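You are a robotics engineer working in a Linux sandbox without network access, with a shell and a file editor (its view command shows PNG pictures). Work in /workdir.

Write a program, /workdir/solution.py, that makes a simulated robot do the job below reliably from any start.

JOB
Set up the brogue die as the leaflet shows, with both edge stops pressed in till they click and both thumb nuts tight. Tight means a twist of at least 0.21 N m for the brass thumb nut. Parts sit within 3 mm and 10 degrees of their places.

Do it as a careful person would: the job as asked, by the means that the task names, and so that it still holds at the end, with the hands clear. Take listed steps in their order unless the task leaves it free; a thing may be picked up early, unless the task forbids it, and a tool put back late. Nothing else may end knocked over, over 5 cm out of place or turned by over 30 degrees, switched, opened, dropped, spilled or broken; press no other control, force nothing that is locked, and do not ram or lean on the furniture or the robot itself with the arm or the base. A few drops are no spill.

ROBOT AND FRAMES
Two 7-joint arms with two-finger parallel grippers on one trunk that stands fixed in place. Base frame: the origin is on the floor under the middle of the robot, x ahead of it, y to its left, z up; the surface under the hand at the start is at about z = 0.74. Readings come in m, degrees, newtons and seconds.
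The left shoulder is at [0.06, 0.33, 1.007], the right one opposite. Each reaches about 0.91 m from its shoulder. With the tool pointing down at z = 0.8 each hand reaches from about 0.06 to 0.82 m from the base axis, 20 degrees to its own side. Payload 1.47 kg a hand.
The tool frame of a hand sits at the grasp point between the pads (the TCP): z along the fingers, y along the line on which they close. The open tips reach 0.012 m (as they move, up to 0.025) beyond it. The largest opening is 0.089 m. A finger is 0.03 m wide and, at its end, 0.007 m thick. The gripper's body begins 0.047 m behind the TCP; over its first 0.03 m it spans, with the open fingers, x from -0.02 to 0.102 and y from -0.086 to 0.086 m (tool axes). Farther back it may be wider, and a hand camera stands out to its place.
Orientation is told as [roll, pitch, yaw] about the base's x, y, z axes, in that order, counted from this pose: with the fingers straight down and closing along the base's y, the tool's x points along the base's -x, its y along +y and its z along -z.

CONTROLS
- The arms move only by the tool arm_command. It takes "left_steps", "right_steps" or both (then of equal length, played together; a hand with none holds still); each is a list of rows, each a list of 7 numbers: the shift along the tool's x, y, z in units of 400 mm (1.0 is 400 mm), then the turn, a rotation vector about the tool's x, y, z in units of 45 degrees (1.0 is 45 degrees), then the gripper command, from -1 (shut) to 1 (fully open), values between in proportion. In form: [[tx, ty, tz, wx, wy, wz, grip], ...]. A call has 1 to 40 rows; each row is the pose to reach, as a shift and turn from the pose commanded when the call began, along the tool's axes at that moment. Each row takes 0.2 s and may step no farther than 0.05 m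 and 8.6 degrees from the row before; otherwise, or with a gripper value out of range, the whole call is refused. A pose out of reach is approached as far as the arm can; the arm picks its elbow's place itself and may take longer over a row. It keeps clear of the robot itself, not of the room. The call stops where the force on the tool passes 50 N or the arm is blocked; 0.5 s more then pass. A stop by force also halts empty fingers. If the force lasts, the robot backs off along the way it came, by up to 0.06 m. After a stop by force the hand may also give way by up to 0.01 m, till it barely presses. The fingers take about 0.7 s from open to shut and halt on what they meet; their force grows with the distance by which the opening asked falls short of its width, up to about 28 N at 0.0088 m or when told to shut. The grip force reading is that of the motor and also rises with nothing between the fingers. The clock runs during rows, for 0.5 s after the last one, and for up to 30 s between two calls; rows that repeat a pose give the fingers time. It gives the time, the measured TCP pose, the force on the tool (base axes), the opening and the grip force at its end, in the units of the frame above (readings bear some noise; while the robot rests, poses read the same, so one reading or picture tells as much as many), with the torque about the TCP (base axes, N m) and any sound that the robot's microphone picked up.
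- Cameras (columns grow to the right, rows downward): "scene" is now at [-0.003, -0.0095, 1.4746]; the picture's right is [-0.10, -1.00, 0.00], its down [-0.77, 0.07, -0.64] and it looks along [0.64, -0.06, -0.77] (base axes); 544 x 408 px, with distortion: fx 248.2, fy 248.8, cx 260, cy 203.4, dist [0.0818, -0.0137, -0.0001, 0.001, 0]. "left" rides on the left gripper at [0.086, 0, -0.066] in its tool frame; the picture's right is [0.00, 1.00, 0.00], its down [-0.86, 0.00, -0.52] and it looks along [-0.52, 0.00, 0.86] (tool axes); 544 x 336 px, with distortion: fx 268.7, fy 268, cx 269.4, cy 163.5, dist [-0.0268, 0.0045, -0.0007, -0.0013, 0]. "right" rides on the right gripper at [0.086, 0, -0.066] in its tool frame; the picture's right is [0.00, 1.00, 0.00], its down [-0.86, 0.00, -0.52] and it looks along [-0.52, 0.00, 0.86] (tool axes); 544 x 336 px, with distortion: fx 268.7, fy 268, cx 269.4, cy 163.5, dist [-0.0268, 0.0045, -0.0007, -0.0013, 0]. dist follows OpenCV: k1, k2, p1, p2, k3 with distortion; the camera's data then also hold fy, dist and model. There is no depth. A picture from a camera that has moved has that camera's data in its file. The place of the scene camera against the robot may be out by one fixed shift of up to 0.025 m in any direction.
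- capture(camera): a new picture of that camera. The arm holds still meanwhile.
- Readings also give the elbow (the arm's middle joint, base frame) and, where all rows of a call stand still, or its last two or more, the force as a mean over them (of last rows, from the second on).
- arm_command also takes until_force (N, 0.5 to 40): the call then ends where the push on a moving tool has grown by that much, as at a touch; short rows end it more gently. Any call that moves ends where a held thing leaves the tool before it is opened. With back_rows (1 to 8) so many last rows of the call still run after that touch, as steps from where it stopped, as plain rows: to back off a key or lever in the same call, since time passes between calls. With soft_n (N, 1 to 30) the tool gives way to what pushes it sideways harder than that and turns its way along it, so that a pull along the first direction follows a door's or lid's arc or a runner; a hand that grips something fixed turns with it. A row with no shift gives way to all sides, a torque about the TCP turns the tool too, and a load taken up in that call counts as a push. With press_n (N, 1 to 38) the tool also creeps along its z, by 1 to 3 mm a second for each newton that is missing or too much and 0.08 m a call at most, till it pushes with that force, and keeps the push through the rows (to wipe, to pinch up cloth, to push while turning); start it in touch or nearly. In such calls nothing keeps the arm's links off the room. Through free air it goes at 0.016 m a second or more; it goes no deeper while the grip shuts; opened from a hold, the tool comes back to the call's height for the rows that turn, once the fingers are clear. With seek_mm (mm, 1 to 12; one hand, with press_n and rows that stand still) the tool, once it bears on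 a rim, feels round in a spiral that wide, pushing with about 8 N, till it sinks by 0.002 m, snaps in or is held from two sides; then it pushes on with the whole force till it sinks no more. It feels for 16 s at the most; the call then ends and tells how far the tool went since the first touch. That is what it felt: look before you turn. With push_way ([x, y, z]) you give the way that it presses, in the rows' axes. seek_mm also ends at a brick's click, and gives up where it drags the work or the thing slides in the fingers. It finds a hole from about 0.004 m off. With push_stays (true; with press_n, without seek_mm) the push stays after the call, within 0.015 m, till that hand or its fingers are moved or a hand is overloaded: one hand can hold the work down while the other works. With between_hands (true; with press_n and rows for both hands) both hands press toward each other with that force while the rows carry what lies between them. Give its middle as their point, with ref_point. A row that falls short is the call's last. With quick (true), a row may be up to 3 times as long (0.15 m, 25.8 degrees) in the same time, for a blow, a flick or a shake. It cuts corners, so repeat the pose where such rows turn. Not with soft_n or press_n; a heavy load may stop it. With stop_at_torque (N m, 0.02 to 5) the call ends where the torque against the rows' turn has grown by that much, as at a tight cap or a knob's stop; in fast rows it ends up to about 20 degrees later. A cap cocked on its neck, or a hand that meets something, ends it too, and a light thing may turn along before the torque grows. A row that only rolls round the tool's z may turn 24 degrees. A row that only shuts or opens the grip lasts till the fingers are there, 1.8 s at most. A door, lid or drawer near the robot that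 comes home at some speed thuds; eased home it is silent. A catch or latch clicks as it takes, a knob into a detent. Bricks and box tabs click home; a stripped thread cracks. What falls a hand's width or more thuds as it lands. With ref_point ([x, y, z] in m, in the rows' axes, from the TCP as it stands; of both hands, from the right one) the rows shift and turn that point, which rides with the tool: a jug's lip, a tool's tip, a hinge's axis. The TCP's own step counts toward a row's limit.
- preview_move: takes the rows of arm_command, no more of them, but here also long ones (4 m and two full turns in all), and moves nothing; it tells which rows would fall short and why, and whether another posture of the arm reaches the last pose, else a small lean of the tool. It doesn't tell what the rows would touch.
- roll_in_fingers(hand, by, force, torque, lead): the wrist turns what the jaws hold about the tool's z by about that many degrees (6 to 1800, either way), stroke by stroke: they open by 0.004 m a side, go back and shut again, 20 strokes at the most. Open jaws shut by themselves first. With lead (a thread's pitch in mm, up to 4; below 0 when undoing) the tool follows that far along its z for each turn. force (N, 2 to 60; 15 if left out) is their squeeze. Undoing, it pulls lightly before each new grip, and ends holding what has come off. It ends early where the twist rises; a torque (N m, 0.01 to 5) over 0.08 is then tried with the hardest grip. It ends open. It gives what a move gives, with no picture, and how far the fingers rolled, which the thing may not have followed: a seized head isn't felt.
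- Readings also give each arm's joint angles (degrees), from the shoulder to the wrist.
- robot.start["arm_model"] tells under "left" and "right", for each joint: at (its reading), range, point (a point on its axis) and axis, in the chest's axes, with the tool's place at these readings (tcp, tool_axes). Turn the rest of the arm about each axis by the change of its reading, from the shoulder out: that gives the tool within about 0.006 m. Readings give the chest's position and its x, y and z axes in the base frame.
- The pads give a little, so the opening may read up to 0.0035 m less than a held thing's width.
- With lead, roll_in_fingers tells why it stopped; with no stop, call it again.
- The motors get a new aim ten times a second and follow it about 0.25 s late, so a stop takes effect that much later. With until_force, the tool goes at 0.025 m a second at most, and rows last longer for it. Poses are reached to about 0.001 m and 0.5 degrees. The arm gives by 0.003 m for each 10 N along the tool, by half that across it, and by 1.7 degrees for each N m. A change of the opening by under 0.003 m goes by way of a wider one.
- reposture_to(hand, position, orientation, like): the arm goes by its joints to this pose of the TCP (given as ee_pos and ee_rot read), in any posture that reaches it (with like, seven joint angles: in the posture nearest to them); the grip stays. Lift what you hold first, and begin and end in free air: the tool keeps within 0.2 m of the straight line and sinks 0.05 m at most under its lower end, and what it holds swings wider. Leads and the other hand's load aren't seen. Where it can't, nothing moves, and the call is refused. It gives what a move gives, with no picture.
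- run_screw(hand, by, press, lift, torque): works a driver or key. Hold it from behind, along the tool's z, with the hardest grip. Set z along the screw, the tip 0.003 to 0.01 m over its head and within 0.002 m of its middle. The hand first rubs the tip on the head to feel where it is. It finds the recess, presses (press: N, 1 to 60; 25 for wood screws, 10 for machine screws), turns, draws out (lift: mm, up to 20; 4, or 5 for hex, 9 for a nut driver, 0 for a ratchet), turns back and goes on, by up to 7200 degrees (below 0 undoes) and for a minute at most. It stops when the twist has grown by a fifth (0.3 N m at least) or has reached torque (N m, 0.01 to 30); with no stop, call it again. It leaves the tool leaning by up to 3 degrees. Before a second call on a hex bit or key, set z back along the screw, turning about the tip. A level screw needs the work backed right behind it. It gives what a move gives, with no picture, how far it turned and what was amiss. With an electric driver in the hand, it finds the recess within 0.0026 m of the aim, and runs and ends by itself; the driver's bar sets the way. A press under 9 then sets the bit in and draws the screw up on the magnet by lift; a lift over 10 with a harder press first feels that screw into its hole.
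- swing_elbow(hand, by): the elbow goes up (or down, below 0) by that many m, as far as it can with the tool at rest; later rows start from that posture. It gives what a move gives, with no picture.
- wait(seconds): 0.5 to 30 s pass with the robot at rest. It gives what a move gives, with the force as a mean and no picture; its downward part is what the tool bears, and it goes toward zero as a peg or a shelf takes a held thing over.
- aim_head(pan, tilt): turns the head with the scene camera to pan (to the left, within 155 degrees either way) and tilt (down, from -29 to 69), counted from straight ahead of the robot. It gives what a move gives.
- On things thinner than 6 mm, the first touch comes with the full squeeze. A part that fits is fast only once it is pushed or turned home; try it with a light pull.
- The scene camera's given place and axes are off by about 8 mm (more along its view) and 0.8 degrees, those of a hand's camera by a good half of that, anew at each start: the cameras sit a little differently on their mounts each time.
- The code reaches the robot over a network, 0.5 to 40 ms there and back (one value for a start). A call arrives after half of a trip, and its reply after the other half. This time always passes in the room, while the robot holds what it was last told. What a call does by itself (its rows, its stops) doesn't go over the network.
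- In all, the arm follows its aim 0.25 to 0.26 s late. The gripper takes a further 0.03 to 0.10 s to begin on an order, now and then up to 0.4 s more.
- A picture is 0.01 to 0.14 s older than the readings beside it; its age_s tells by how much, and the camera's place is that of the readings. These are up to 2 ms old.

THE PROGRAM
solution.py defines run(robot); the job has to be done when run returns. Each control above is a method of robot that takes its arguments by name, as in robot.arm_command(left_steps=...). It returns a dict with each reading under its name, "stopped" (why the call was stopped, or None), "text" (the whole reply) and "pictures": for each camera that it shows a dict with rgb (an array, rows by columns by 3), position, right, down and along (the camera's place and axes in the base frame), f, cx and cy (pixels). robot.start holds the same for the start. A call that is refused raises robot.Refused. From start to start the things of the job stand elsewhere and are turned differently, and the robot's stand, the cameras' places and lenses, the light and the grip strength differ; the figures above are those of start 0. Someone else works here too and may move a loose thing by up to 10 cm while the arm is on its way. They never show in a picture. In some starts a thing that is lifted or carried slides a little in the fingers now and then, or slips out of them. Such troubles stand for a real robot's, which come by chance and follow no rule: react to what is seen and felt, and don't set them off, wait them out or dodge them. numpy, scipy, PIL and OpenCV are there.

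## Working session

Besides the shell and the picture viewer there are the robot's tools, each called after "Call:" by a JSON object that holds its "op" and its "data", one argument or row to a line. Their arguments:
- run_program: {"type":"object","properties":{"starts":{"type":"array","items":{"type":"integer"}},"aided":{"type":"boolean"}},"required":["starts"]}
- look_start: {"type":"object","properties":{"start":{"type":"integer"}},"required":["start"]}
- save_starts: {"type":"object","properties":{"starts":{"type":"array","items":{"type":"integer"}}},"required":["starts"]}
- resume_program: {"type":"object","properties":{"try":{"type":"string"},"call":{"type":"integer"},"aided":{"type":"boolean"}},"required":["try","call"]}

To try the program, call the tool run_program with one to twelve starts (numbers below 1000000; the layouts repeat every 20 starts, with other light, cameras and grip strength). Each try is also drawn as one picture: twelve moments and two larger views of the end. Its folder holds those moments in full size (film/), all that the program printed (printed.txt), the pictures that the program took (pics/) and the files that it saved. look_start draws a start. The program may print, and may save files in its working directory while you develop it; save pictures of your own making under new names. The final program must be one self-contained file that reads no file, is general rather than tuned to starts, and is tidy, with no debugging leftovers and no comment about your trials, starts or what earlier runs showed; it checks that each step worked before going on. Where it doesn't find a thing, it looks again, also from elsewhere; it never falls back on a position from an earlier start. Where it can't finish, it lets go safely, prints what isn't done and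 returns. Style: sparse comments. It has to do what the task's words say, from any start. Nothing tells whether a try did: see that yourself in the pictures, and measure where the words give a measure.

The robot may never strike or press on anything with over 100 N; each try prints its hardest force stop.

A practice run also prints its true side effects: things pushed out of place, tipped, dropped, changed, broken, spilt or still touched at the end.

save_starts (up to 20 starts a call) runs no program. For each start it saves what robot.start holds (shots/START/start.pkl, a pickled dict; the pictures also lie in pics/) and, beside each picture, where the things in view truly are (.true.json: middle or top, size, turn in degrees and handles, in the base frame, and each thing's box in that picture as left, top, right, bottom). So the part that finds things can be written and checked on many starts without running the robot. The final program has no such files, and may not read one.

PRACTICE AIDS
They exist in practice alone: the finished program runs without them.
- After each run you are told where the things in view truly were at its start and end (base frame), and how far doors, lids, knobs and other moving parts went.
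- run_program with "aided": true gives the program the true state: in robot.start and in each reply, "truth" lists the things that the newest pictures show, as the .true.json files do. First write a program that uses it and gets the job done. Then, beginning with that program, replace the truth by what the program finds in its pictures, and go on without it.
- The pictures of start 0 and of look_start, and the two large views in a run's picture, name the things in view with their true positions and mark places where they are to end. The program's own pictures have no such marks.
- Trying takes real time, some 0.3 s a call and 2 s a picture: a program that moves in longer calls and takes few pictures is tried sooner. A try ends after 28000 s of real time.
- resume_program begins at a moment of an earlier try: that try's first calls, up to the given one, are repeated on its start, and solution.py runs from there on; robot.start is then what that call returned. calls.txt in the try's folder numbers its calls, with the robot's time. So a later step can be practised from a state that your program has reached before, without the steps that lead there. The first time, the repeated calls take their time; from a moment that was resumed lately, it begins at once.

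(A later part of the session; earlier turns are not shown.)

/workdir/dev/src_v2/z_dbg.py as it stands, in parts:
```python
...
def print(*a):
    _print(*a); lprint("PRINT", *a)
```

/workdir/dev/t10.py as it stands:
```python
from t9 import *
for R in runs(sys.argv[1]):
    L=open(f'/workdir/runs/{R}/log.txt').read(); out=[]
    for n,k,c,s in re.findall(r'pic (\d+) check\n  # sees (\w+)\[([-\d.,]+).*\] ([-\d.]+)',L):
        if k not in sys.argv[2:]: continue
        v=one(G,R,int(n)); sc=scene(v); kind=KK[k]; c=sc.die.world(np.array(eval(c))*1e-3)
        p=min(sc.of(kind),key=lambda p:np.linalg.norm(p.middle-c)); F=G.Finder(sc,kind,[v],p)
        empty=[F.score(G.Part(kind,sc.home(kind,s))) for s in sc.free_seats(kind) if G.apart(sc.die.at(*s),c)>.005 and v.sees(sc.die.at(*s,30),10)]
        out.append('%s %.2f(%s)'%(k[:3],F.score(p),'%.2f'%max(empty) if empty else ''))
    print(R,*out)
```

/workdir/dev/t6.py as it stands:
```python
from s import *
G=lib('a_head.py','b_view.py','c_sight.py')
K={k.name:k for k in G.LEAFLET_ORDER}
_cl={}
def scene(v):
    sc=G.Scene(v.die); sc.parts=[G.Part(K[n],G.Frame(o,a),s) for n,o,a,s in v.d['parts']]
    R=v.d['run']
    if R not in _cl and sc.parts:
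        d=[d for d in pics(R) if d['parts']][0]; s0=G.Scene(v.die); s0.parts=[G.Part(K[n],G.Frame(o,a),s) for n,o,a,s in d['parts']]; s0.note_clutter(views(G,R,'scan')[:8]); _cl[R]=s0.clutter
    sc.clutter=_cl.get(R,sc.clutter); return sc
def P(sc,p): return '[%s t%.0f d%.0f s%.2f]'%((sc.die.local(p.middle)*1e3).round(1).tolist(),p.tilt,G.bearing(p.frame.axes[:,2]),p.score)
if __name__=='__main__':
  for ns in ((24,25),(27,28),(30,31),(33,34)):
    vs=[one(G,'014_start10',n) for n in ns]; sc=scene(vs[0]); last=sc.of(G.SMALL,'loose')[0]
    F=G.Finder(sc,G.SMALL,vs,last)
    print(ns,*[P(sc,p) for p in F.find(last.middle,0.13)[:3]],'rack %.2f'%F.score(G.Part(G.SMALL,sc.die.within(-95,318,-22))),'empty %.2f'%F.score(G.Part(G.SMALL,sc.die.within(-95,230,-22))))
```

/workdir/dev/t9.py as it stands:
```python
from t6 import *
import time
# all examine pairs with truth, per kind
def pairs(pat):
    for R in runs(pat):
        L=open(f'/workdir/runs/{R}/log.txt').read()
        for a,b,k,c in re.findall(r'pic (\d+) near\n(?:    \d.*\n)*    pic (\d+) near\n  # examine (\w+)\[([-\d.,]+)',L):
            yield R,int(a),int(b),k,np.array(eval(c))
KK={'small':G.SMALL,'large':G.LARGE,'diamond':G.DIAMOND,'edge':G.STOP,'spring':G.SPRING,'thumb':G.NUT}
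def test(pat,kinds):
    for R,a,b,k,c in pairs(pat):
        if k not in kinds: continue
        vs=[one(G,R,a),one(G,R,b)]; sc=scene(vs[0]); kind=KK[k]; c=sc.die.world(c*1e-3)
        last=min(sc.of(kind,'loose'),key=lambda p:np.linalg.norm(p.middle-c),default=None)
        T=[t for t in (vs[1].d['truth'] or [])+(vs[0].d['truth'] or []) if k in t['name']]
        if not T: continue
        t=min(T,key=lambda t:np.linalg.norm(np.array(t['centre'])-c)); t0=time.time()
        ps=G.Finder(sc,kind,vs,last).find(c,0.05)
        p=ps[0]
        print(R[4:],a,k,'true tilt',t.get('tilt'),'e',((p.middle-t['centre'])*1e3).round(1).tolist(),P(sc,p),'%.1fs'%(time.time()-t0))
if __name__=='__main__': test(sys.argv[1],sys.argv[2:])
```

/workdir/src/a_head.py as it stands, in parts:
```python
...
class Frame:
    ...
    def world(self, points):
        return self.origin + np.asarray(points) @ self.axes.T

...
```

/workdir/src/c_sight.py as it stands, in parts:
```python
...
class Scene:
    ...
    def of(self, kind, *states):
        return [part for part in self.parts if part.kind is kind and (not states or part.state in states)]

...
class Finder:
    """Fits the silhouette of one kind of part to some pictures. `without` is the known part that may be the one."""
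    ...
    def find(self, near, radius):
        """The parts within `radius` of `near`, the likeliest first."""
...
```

View /workdir/dev/v.png

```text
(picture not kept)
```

```bash
cd /workdir/dev; cat > t13.py <<'E'
from t9 import *
for pat in sys.argv[1:]:
  seen={}
  for R,a,b,k,c in pairs(pat):
    if k not in('small','diamond'): continue
    seen[R,k]=seen.get((R,k),0)+1
    if seen[R,k]>3: continue
    vs=[one(G,R,a),one(G,R,b)]; sc=scene(vs[0]); kind=KK[k]; c=sc.die.world(c*1e-3)
    last=min(sc.of(kind,'loose'),key=lambda p:np.linalg.norm(p.middle-c),default=None)
    T=[t for t in (vs[1].d['truth'] or [])+(vs[0].d['truth'] or []) if k in t['name']]
    ps=G.Finder(sc,kind,vs,last).find(c,0.13)
    tr=[p for p in ps if T and min(np.linalg.norm(p.middle-t['centre']) for t in T)<.004]
    fa=[p for p in ps if not T or min(np.linalg.norm(p.middle-t['centre']) for t in T)>.02]
    print(R[9:],a,k[:3],'T',*[P(sc,p) for p in tr[:1]],'F',*[P(sc,p) for p in fa[:1]],flush=True)
E
timeout 560 python t13.py 019 | tr -d '[],' > t13.txt & timeout 560 python t10.py 016 small diamond | head -4; wait; cat t13.txt
```

```text
016_start21 sma 0.81(0.00) sma 0.66(0.00) sma 0.46(0.00) sma 0.21(0.00) sma 0.23(0.00) sma 0.22() dia 0.72() dia 0.69()
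016_start24 sma 0.81(0.00) sma 0.85(0.00) sma 0.75(0.00) sma 0.21(0.00) sma 0.21(0.00) sma 0.20() dia 0.75() dia 0.65()
016_start28 sma 0.83(0.00) sma 0.94(0.00) sma 0.88(0.00) sma 0.27(0.00) sma 0.24(0.00) sma 0.28() dia 0.68() dia 0.71()
016_start29 sma 0.75(0.00) sma 0.73(0.00) sma 0.64(0.00) sma 0.12(0.00) sma 0.11(0.00) sma 0.17() dia 0.75() dia 0.84()
42 27 sma T -31.3 95.9 4.2 t90 d-176 s0.73 F -11.9 98.3 4.2 t90 d8 s0.45
42 29 sma T -95.0 230.0 2.5 t0 d0 s0.79 F -142.8 130.4 21.2 t9 d77 s0.26
42 46 dia T -54.5 235.8 -8.5 t90 d147 s0.72 F -114.6 135.2 -3.4 t90 d176 s0.21
42 48 dia T -40.0 318.0 2.5 t0 d0 s0.87 F -40.0 230.0 2.5 t0 d0 s0.15
45 28 sma T -0.4 188.5 10.5 t0 d0 s0.36 F 15.0 230.0 2.5 t0 d0 s0.13
45 31 sma T F 214.1 -103.6 -31.8 t90 d-100 s0.49
45 33 sma T F 206.5 -23.3 -31.8 t90 d-103 s0.43
47 28 sma T -60.4 135.5 -17.8 t90 d179 s0.86 F -124.1 134.8 -17.8 t90 d-177 s0.27
47 30 sma T -60.5 135.4 -17.8 t90 d178 s0.88 F -80.9 133.5 -17.8 t90 d-175 s0.43
47 32 sma T -95.0 230.0 2.5 t0 d0 s0.71 F -113.3 132.5 -3.5 t90 d1 s0.27
47 43 dia T 37.6 -69.2 5.5 t90 d-28 s0.85 F 19.1 -59.9 5.5 t90 d155 s0.53
47 45 dia T 37.1 -69.1 5.5 t90 d-28 s0.86 F 18.8 -59.5 5.5 t90 d153 s0.50
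47 47 dia T -95.0 186.0 2.5 t0 d0 s0.74 F -40.0 230.0 2.5 t0 d0 s0.23
50 26 sma T F -135.5 124.8 1.0 t90 d10 s0.24
50 28 sma T F -88.1 117.4 2.6 t5 d159 s0.53
50 30 sma T F -114.7 132.3 -3.3 t90 d0 s0.29
50 60 dia T -28.4 230.6 -8.5 t90 d-50 s0.71 F -108.2 135.9 -3.3 t90 d169 s0.25
50 62 dia T 6.2 314.2 -8.5 t90 d-0 s0.71 F -40.0 230.0 2.5 t0 d0 s0.20
50 64 dia T 4.7 314.5 -8.5 t90 d1 s0.63 F -19.4 313.9 -8.5 t90 d-179 s0.33
56 23 sma T 31.2 16.8 4.2 t90 d-20 s0.51 F -89.6 -56.5 -3.4 t90 d-87 s0.24
59 28 sma T -10.3 126.0 24.5 t0 d0 s0.47 F -118.5 131.8 -2.7 t90 d-177 s0.24
59 30 sma T -209.9 160.9 -11.5 t0 d0 s0.68 F -151.8 107.8 -2.7 t90 d-98 s0.36
59 44 dia T 4.8 148.0 -13.4 t104 d-24 s0.48 F 15.0 186.0 2.5 t0 d0 s0.04
59 46 dia T 26.8 140.3 -16.5 t90 d-0 s0.64 F 8.1 139.2 2.5 t0 d0 s0.22
```

```bash
cd /workdir; ls -la src dev; wc -l src/*; cat dev/b.sh; cat src/a_head.py
```

```text
dev:
total 10892
drwxr-xr-x 4 agent agent    4096 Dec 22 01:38 .
drwxr-xr-x 8 agent agent    4096 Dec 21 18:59 ..
-rw-r--r-- 1 agent agent    1095 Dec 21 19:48 an1.py
-rw-r--r-- 1 agent agent     889 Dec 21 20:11 an2.py
-rw-r--r-- 1 agent agent     107 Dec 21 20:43 b.sh
-rw-r--r-- 1 agent agent    3492 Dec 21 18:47 ba.py
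-rw-r--r-- 1 agent agent    1327 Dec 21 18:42 base.py
-rw-r--r-- 1 agent agent      43 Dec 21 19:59 build.sh
-rw-r--r-- 1 agent agent    6045 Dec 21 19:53 cal011.pkl
-rw-r--r-- 1 agent agent     224 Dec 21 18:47 corr0.npy
-rw-r--r-- 1 agent agent     397 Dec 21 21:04 ed.py
-rw-r--r-- 1 agent agent     696 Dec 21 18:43 g.py
-rw-r--r-- 1 agent agent    1837 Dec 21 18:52 kin.py
-rw-r--r-- 1 agent agent    1173 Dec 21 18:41 lay.py
-rw-r--r-- 1 agent agent     401 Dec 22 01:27 lk.py
-rw-r--r-- 1 agent agent    2997 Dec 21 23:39 mc.py
-rw-r--r-- 1 agent agent      68 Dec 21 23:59 mc1.txt
-rw-r--r-- 1 agent agent     120 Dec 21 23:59 mc2.txt
-rw-r--r-- 1 agent agent     841 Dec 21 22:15 ov.py
-rw-r--r-- 1 agent agent    1269 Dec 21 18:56 prof.py
-rw-r--r-- 1 agent agent 2813298 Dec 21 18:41 r_a.png
-rw-r--r-- 1 agent agent 2150574 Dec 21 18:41 r_b.png
-rw-r--r-- 1 agent agent    2071 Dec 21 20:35 s.py
-rw-r--r-- 1 agent agent 2593382 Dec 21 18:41 s_a.png
drwxr-xr-x 3 agent agent    4096 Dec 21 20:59 src_v1
drwxr-xr-x 3 agent agent    4096 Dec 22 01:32 src_v2
-rw-r--r-- 1 agent agent    1109 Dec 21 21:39 sum.py
-rw-r--r-- 1 agent agent    1167 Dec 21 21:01 t.py
-rw-r--r-- 1 agent agent     678 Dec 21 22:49 t10.py
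-rw-r--r-- 1 agent agent    1488 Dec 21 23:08 t11.py
-rw-r--r-- 1 agent agent     845 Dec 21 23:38 t12.py
-rw-r--r-- 1 agent agent     775 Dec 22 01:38 t13.py
-rw-r--r-- 1 agent agent    1648 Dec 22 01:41 t13.txt
-rw-r--r-- 1 agent agent    1180 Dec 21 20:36 t2.py
-rw-r--r-- 1 agent agent    1424 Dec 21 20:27 t3.py
-rw-r--r-- 1 agent agent     844 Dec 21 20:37 t4.py
-rw-r--r-- 1 agent agent    1006 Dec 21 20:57 t5.py
-rw-r--r-- 1 agent agent    1030 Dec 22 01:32 t6.py
-rw-r--r-- 1 agent agent     514 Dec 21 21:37 t7.py
-rw-r--r-- 1 agent agent     614 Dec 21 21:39 t8.py
-rw-r--r-- 1 agent agent    1171 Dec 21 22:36 t9.py
-rw-r--r-- 1 agent agent    2187 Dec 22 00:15 t_after.txt
-rw-r--r-- 1 agent agent    2187 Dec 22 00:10 t_before.txt
-rw-r--r-- 1 agent agent    2660 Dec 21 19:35 u.py
-rw-r--r-- 1 agent agent  836688 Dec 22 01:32 v.png
-rw-r--r-- 1 agent agent 2575482 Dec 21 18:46 v2.png

src:
total 120
drwxr-xr-x 3 agent agent  4096 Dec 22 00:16 .
drwxr-xr-x 8 agent agent  4096 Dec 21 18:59 ..
-rw-r--r-- 1 agent agent  8470 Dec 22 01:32 a_head.py
-rw-r--r-- 1 agent agent  7886 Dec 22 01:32 b_view.py
-rw-r--r-- 1 agent agent  4452 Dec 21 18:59 c_arm.py
-rw-r--r-- 1 agent agent 20370 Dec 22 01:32 c_sight.py
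-rw-r--r-- 1 agent agent 11150 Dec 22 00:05 d_arm.py
-rw-r--r-- 1 agent agent  9058 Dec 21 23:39 e_plan.py
-rw-r--r-- 1 agent agent 14958 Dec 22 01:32 f_job.py
drwxr-xr-x 2 agent agent  4096 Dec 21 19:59 old
-rw-r--r-- 1 agent agent  3598 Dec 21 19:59 x7.py
-rw-r--r-- 1 agent agent  1256 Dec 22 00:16 x_drop.py
-rw-r--r-- 1 agent agent  2430 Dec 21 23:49 x_scoop.py
-rw-r--r-- 1 agent agent  2550 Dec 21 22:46 z_dbg.py
-rw-r--r-- 1 agent agent   177 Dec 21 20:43 z_end.py
    231 src/a_head.py
    154 src/b_view.py
     96 src/c_arm.py
    371 src/c_sight.py
    237 src/d_arm.py
    163 src/e_plan.py
    314 src/f_job.py
      0 src/old
     67 src/x7.py
     27 src/x_drop.py
     55 src/x_scoop.py
     42 src/z_dbg.py
      9 src/z_end.py
   1766 total
sh /workdir/dev/build.sh a_head.py b_view.py c_sight.py d_arm.py e_plan.py z_dbg.py f_job.py "$@" z_end.py
"""Sets up the brogue die as its leaflet shows: punches, edge stops, springs, stripper plate, thumb nuts."""
import re
from contextlib import suppress
from dataclasses import dataclass
from functools import lru_cache
from itertools import permutations, product

import cv2
import numpy as np
from scipy.optimize import least_squares
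from scipy.spatial.transform import Rotation

MM = 1e-3
UP = np.array([0.0, 0.0, 1.0])
OPEN = 89 * MM
PAD_HALF = 15
BENCH_Z = 0.74
CRUISE_Z = BENCH_Z + 105 * MM
TWIST = 0.33
PITCH = 1.25
SEEN = 0.45
SLANT_DOUBT = 0.05
EDGE_DOUBT = 0.17
MISS_DOUBT = 0.12
SPARE_TRIES = 14

# The kit in mm, from the middle of the die's top face; x points away from the robot.
BENCH, BOARD, SPRING_TOP, PLATE_TOP, THREAD_START, STUD_TOP = -36, -22, 28, 36, 43, 51
LEAFLET_X = 150
SMALL_HOLES = [(x, y) for x in (13, -13) for y in (-44, 0, 44)]
LARGE_HOLES = [(0, y) for y in (-66, -22, 22, 66)]
DIAMOND_HOLES = [(0, -88), (0, 88)]
STOP_HOLES = [(37, 66), (37, -66)]
STUDS = [(0, -115), (0, 115)]
DIE_PATTERN = np.array([(*p, 0, r) for holes, r in ((SMALL_HOLES, 4.6), (LARGE_HOLES, 6.1), (STOP_HOLES, 4.0))
                        for p in holes]) * MM
PLATE_PATTERN = np.array([(*p, 0, r) for holes, r in ((SMALL_HOLES, 3.5), (LARGE_HOLES, 5.3), (DIAMOND_HOLES, 5.6),
                                                      (STUDS, 5.3)) for p in holes]) * MM
# Fixed blocks: x range, y range, top.
BLOCKS = {"board": (-170, 130, -360, 360, BOARD), "die": (-36, 51, -135, 135, 0), "rack": (-120, 40, 160, 345, -14),
          "holder": (25, 65, -322, -198, -10), "left bearer": (-148, -92, 97, 103, -12),
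          "right bearer": (-148, -92, -103, -97, -12), "next board": (-175, 150, -900, -394, -31),
          "next kit": (-175, 150, -900, -404, -5), "shoe": (-175, 200, -900, -620, 150)}


@dataclass(frozen=True)
class Kind:
    """A kind of part; lengths in mm, angles in degrees."""
    name: str
    colour: str
    profile: tuple       # (height, half width) from the foot up
    anchors: tuple       # heights at which it is gripped: standing, lying
    bite: float          # how far the fingers reach past that point
    seats: list
    headings: tuple = (0,)           # of the hand at the seat, against the die
    leans: tuple = (35, 30, 40, 25)  # of the hand at the seat, the best first
    entry: float = 0     # height of its foot where it first meets its seat
    depth: float = 9     # how far it is led in from there
    snag: float = 5      # how far it must get to be past all on which it can catch
    home: float = -14.5  # height of its foot once seated
    store: tuple = ()    # the holes of the rack or holder that are made for it
    socket: float = 8    # how deep those are
    flats: int = 0       # angle between the ways in which it can be gripped, if it is not round
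    fringe: float = 0    # width of the dark or knurled rim that does not show its colour

    @property
    def drab(self):
        return self.colour in ("steel", "black")

    @property
    def length(self):
        return self.profile[-1][0] * MM

    @property
    def thickness(self):
        return 2 * max(r for _, r in self.profile) * MM

    def width(self, height):
        return 2 * np.interp(height, *zip(*self.profile)) * MM


def punch(shank, tip):
    return (0, shank - 1.5), (1.5, shank), (35, shank), (39, tip), (49, tip)


ANY_HEADING = tuple(range(-90, 91, 15))
SMALL = Kind("small punch", "steel", punch(4.25, 2), (30, 29), 8, SMALL_HOLES,
             store=((-95, 230), (-95, 318), (-40, 186), (-40, 274), (15, 230), (15, 274)))
LARGE = Kind("large punch", "gold", punch(5.75, 3.75), (30, 27), 8, LARGE_HOLES,
             store=((-95, 274), (-40, 230), (15, 186), (15, 318)))
DIAMOND = Kind("diamond punch", "black", punch(5.5, 2.75), (44, 27), 6, DIAMOND_HOLES, headings=(-45, 45),
               store=((-95, 186), (-40, 318)), flats=90)
STOP = Kind("edge stop", "gold", ((0, 3.75), (11.9, 3.75), (12, 6.5), (54, 6.5)), (45, 38), 9, STOP_HOLES,
            home=-12, store=((45, -228), (45, -292)), socket=12)
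SPRING = Kind("spring", "red", ((0, 10.5), (28, 10.5)), (20, 18), 9, STUDS, ANY_HEADING, (35, 25, 45, 15, 55),
              entry=STUD_TOP, depth=25, snag=21, home=0, fringe=0.7)
PLATE = Kind("stripper plate", "blue", ((0, 28), (8, 28)), (4, 4), 9, [(0, 0)], (-90, 90), (10, 0, 20, 30),
             entry=STUD_TOP, depth=STUD_TOP - SPRING_TOP, snag=20, home=SPRING_TOP, flats=180)
NUT = Kind("thumb nut", "gold", ((0, 9), (4.4, 9), (4.5, 15), (16, 15)), (10, 10), 8, STUDS, ANY_HEADING,
           (25, 15, 35, 45, 0, 55), entry=STUD_TOP, depth=STUD_TOP - THREAD_START, home=THREAD_START, fringe=1.2)
PUNCHES = (SMALL, LARGE, DIAMOND)
LEAFLET_ORDER = (*PUNCHES, STOP, SPRING, PLATE, NUT)


class Failed(Exception):
    """A step that could not be done."""


class Mishap(Exception):
    """A move that went wrong and can be tried again."""


def unit(v):
    return np.asarray(v, float) / np.maximum(np.linalg.norm(v, axis=-1, keepdims=True), 1e-12)


def ramp(value, low, high):
    return np.clip((value - low) / (high - low), 0, 1)


def spin(vector):
    """Rotation matrix of a rotation vector in degrees."""
    return cv2.Rodrigues(np.radians(np.asarray(vector, float)))[0]


def spokes(count):
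    """Level unit vectors all round."""
    angles = np.linspace(0, 2 * np.pi, count, endpoint=False)
    return np.c_[np.cos(angles), np.sin(angles), np.zeros(count)]


def angle(axes, other):
    return Rotation.from_matrix(axes.T @ other).as_rotvec(degrees=True)


def wrap(degrees, period=360):
    return (degrees + period / 2) % period - period / 2


def bearing(v):
    return np.degrees(np.arctan2(v[1], v[0]))


def apart(a, b):
    """Level distance."""
    return np.linalg.norm((a - b)[..., :2], axis=-1)


def tool(heading, lean=0.0):
    """Tool axes with the camera towards `heading` and the fingers leaning that way from straight down."""
    return spin(UP * heading) @ spin([0, -lean, 0]) @ np.diag([1.0, -1.0, -1.0])


def heading_of(axes):
    return bearing(axes[:, 1]) + 90


class Frame:
    def __init__(self, origin, axes):
        self.origin, self.axes = np.array(origin, float), np.array(axes, float)

    def __mul__(self, inner):
        return Frame(self.world(inner.origin), self.axes @ inner.axes)

    @property
    def yaw(self):
        return bearing(self.axes[:, 0])

    def world(self, points):
        return self.origin + np.asarray(points) @ self.axes.T

    def local(self, points):
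        return (np.asarray(points) - self.origin) @ self.axes

    def at(self, x, y, z=0.0):
        return self.world(np.array([x, y, z]) * MM)

    def within(self, x, y, z, turn=0.0):
        """The frame at that place in this one, turned about its z."""
        return Frame(self.at(x, y, z), self.axes @ spin(UP * turn))

    def moved(self, shift, turn=(0, 0, 0)):
        """Shifted by mm and turned by degrees, both in the base frame."""
        return Frame(self.origin + np.asarray(shift) * MM, spin(turn) @ self.axes)

    def raised(self, mm):
        return self.moved(UP * mm)


@dataclass(eq=False)
class Part:
    kind: Kind
    frame: Frame          # at its foot, z along its axis
    state: str = "loose"  # or "stored", "seated"
    score: float = 0

    @classmethod
    def along(cls, kind, middle, axis, score):
        axis = -axis if kind is SPRING and axis[2] < 0 else axis
        axes = spin(UP * bearing(axis)) @ spin([0, np.degrees(np.arccos(np.clip(axis[2], -1, 1))), 0])
        return cls(kind, Frame(middle - axis * kind.length / 2, axes), score=score)

    @property
    def middle(self):
        return self.frame.world(UP * self.kind.length / 2)

    @property
    def tilt(self):
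        return np.degrees(np.arccos(np.clip(self.frame.axes[2, 2], -1, 1)))

    @property
    def stands(self):
        return self.tilt < 10

    def rings(self):
        """Its surface as rings of points, from the foot up."""
        ring = spokes(20)[:, :2]
        if self.kind.flats:
            ring = np.array([(1, 1), (-1, 1), (-1, -1), (1, -1)]) * [131 / 28 if self.kind is PLATE else 1, 1]
        return self.frame.world([np.c_[ring * r, np.full(len(ring), z)] * MM for z, r in self.kind.profile])

    def surface(self):
        rings = self.rings()
        return np.linspace(rings[:-1], rings[1:], 12).reshape(-1, 3)

    def pieces(self):
        """Its body as convex pieces."""
        rings = self.rings()
        return zip(rings, rings[1:])

wc: src/old: Is a directory
```

```bash
cd /workdir; cat src/b_view.py
```

```text
class View:
    """A hand camera's picture; `mount` is the camera's shift (mm) and turn (degrees) from its `place` on the hand."""

    def __init__(self, picture, hand, place, mount, opening, wood):
        self.rgb, self.hand, self.opening, self.wood = np.asarray(picture["rgb"]), hand, opening, wood
        u, _, v = np.linalg.svd(np.array([picture[k] for k in ("right", "down", "along")], float).T)
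        self.given = hand.world(place), u @ v
        self.matrix = np.array([[picture["f"], 0, picture["cx"]],
                                [0, picture.get("fy", picture["f"]), picture["cy"]], [0, 0, 1.0]])
        self.dist = np.array(picture.get("dist", np.zeros(5)), float)
        self.remount(mount)

    def remount(self, mount):
        position, axes = self.given
        self.position = position + axes @ mount[:3] * MM
        self.axes = axes @ spin(mount[3:])
        return self

    def pixels(self, points):
        q = (np.asarray(points, float) - self.position) @ self.axes
        depth = np.maximum(q[..., 2], 1e-3)
        x, y = np.clip(q[..., 0] / depth, -1.7, 1.7), np.clip(q[..., 1] / depth, -1.3, 1.3)
        k1, k2, p1, p2, k3 = self.dist
        r = x * x + y * y
        gain = 1 + r * (k1 + r * (k2 + r * k3))
        x, y = x * gain + 2 * p1 * x * y + p2 * (r + 2 * x * x), y * gain + p1 * (r + 2 * y * y) + 2 * p2 * x * y
        return np.stack([x, y], -1) * np.diag(self.matrix)[:2] + self.matrix[:2, 2]

    def rays(self, pixels):
        flat = cv2.undistortPoints(np.asarray(pixels, float).reshape(-1, 1, 2), self.matrix, self.dist)[:, 0]
        return np.c_[flat, np.ones(len(flat))] @ self.axes.T

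    def on_level(self, pixels, z):
        rays = self.rays(pixels)
        return self.position + rays * (z - self.position[2]) / np.minimum(rays[:, 2:], -1e-3)

    def sees(self, points, margin=3):
        pixels = self.pixels(points)
        return np.all((pixels > margin) & (pixels < np.array(self.rgb.shape[1::-1]) - 1 - margin), -1)

    def sample(self, points, image=None):
        """Colours (or values of `image`) at a two-dimensional array of points."""
        image = self.rgb.astype(np.float32) if image is None else image
        return cv2.remap(image, self.pixels(points).astype(np.float32), None, cv2.INTER_CUBIC)


def is_blue(rgb):
    rgb = np.asarray(rgb, float)
    return (rgb[..., 2] > 1.5 * rgb[..., 0] + 8) & (rgb[..., 2] > 1.2 * rgb[..., 1])


def find_pattern(view, pattern, z, blue):
    """Rough frame of the hole pattern in a level face that is blue, or is not."""
    grey = view.rgb.max(2).astype(np.float32)
    middle = view.on_level(view.matrix[:2, 2], z)[0]
    steps = np.arange(-400, 400) * MM
    grid = middle + np.stack(np.meshgrid(steps, steps, [0.0], indexing="ij"), -1)[:, :, 0]
    top = cv2.GaussianBlur(view.sample(grid, grey), (0, 0), 0.8)
    face = cv2.morphologyEx(top, cv2.MORPH_CLOSE, cv2.getStructuringElement(cv2.MORPH_ELLIPSE, (19, 19)))
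    dark = (top < 0.72 * face) & (face > 30) & view.sees(grid)
    _, _, stats, centres = cv2.connectedComponentsWithStats(dark.astype(np.uint8))
    keep = (stats[:, 4] > 15) & (stats[:, 4] < 220) & (stats[:, 4] > 0.45 * stats[:, 2] * stats[:, 3])
    spots = middle + np.c_[centres[keep][:, ::-1] - 400, np.zeros(keep.sum())] * MM
    if len(spots) < 7:
        return None
    spots = spots[is_blue(np.median(view.sample(spots[:, None] + spokes(8) * 9 * MM), 1)) == blue]
    best, best_score = None, 6.0
    for a, b in permutations(spots, 2):
        if abs(np.linalg.norm(b - a) - 44 * MM) > 3 * MM:
            continue
        for y in (-44, 0, 44):
            frame = Frame((a + b) / 2 - unit(b - a) * y * MM, spin(UP * (bearing(b - a) - 90)))
            gaps = np.linalg.norm(frame.world(pattern[:, :3])[:, None] - spots, axis=2).min(1)
            score = np.maximum(0, 1 - (gaps / (5 * MM)) ** 2).sum() + 0.01 * frame.axes[0, 0]
            if score > best_score:
                best, best_score = frame, score
    return best


def hole_centre(view, grey, centre, radius, reach):
    """The middle of the level round hole near `centre`, from its rim; None where it is not seen whole."""
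    design = spokes(32) + UP
    for span in (min(reach + MM, radius - 0.5 * MM), 1.5 * MM):
        radii = np.arange(radius - span, radius + span, 0.1 * MM)
        points = centre + spokes(32)[:, None] * radii[None, :, None]
        if not view.sees(points).all():
            return None
        profile = view.sample(points, grey)
        rise = np.gradient(cv2.GaussianBlur(profile, (15, 1), 2.5), axis=1)
        rim, good = radii[rise.argmax(1)], rise.max(1) > 0.25 * np.median(rise.max(1))
        for _ in range(4):
            if good.sum() < 20:
                return None
            fit = np.linalg.lstsq(design[good], rim[good], rcond=None)[0]
            miss = np.abs(design @ fit - rim)
            good &= miss < max(0.3 * MM, 2.5 * np.median(miss))
        centre = centre + [fit[0], fit[1], 0]
    clear = np.median(profile[:, 0]) < 0.8 * np.median(profile[:, -1])
    if clear and (miss < 0.5 * MM).sum() >= 24 and abs(fit[2] - radius) < 0.7 * MM:
        return centre
    return None


def measure_holes(view, frame, pattern, reach=1.5 * MM):
    """Pattern points that are seen as open holes, and their pixels."""
    grey = view.rgb.max(2).astype(np.float32)
    found = [(hole[:3], hole_centre(view, grey, frame.world(hole[:3]), hole[3], reach)) for hole in pattern]
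    found = [(point, view.pixels(centre)) for point, centre in found if centre is not None]
    return np.array([p for p, _ in found]).reshape(-1, 3), np.array([q for _, q in found]).reshape(-1, 2)


def solve_mount(views, frames, patterns):
    """The camera's mount error, and the frames of the patterns that it saw from several poses."""
    mount, count = np.zeros(6), len(frames)

    def unpack(v):
        shifts = v[6:6 + 4 * count].reshape(-1, 4)
        return v[:6], [f.moved(s[:3], UP * s[3]) for f, s in zip(frames, shifts)], v[6 + 4 * count:].reshape(-1, 3)

    def misses(v, sightings):
        mount, placed, jitter = unpack(v)
        parts = [v[:3] / 40, v[3:6] / 8, v[6:6 + 4 * count] / 1000, jitter.ravel() / 2]
        for i, k, points, pixels in sightings:
            parts.append((views[i].remount(mount).pixels(placed[k].world(points) + jitter[i] * MM) - pixels).ravel())
        return np.concatenate(parts)

    v, placed = np.zeros(6 + 4 * count + 3 * len(views)), frames
    for rough in (True, False, False):
        sightings = []
        for i, view in enumerate(views):
            for k, (pattern, blue) in enumerate(patterns):
                guess = placed[k]
                if rough:
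                    guess = find_pattern(view, pattern, guess.origin[2], blue)
                    if guess is None or np.linalg.norm(guess.origin - placed[k].origin) > 18 * MM:
                        continue
                    guess = Frame(guess.origin, placed[k].axes).moved([0, 0, 0], UP * wrap(guess.yaw - placed[k].yaw, 180))
                points, pixels = measure_holes(view.remount(mount), guess, pattern, 2 * MM if rough else MM)
                if len(points) >= 3:
                    sightings.append((i, k, points, pixels))
        if len({s[0] for s in sightings}) < 3:
            return None
        fit = least_squares(misses, v, args=(sightings,), loss="soft_l1", f_scale=0.25)
        v = fit.x
        mount, placed, jitter = unpack(v)
    dbg("mount", np.round(v[:6], 2), [(np.round(f.origin * 1e3, 2), round(f.yaw, 2)) for f in placed], "med", round(np.median(np.abs(fit.fun)), 3), sum(len(s[2]) for s in sightings), "jit", np.abs(jitter).max().round(2))
    return (mount, placed) if np.median(np.abs(fit.fun)) < 0.4 else None


def tip_reach(opening):
    """How far the finger tips stand beyond the TCP, mm."""
    return np.interp(opening / MM, [30, 56, 75, 89], [24.3, 21.6, 17.5, 12])
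```

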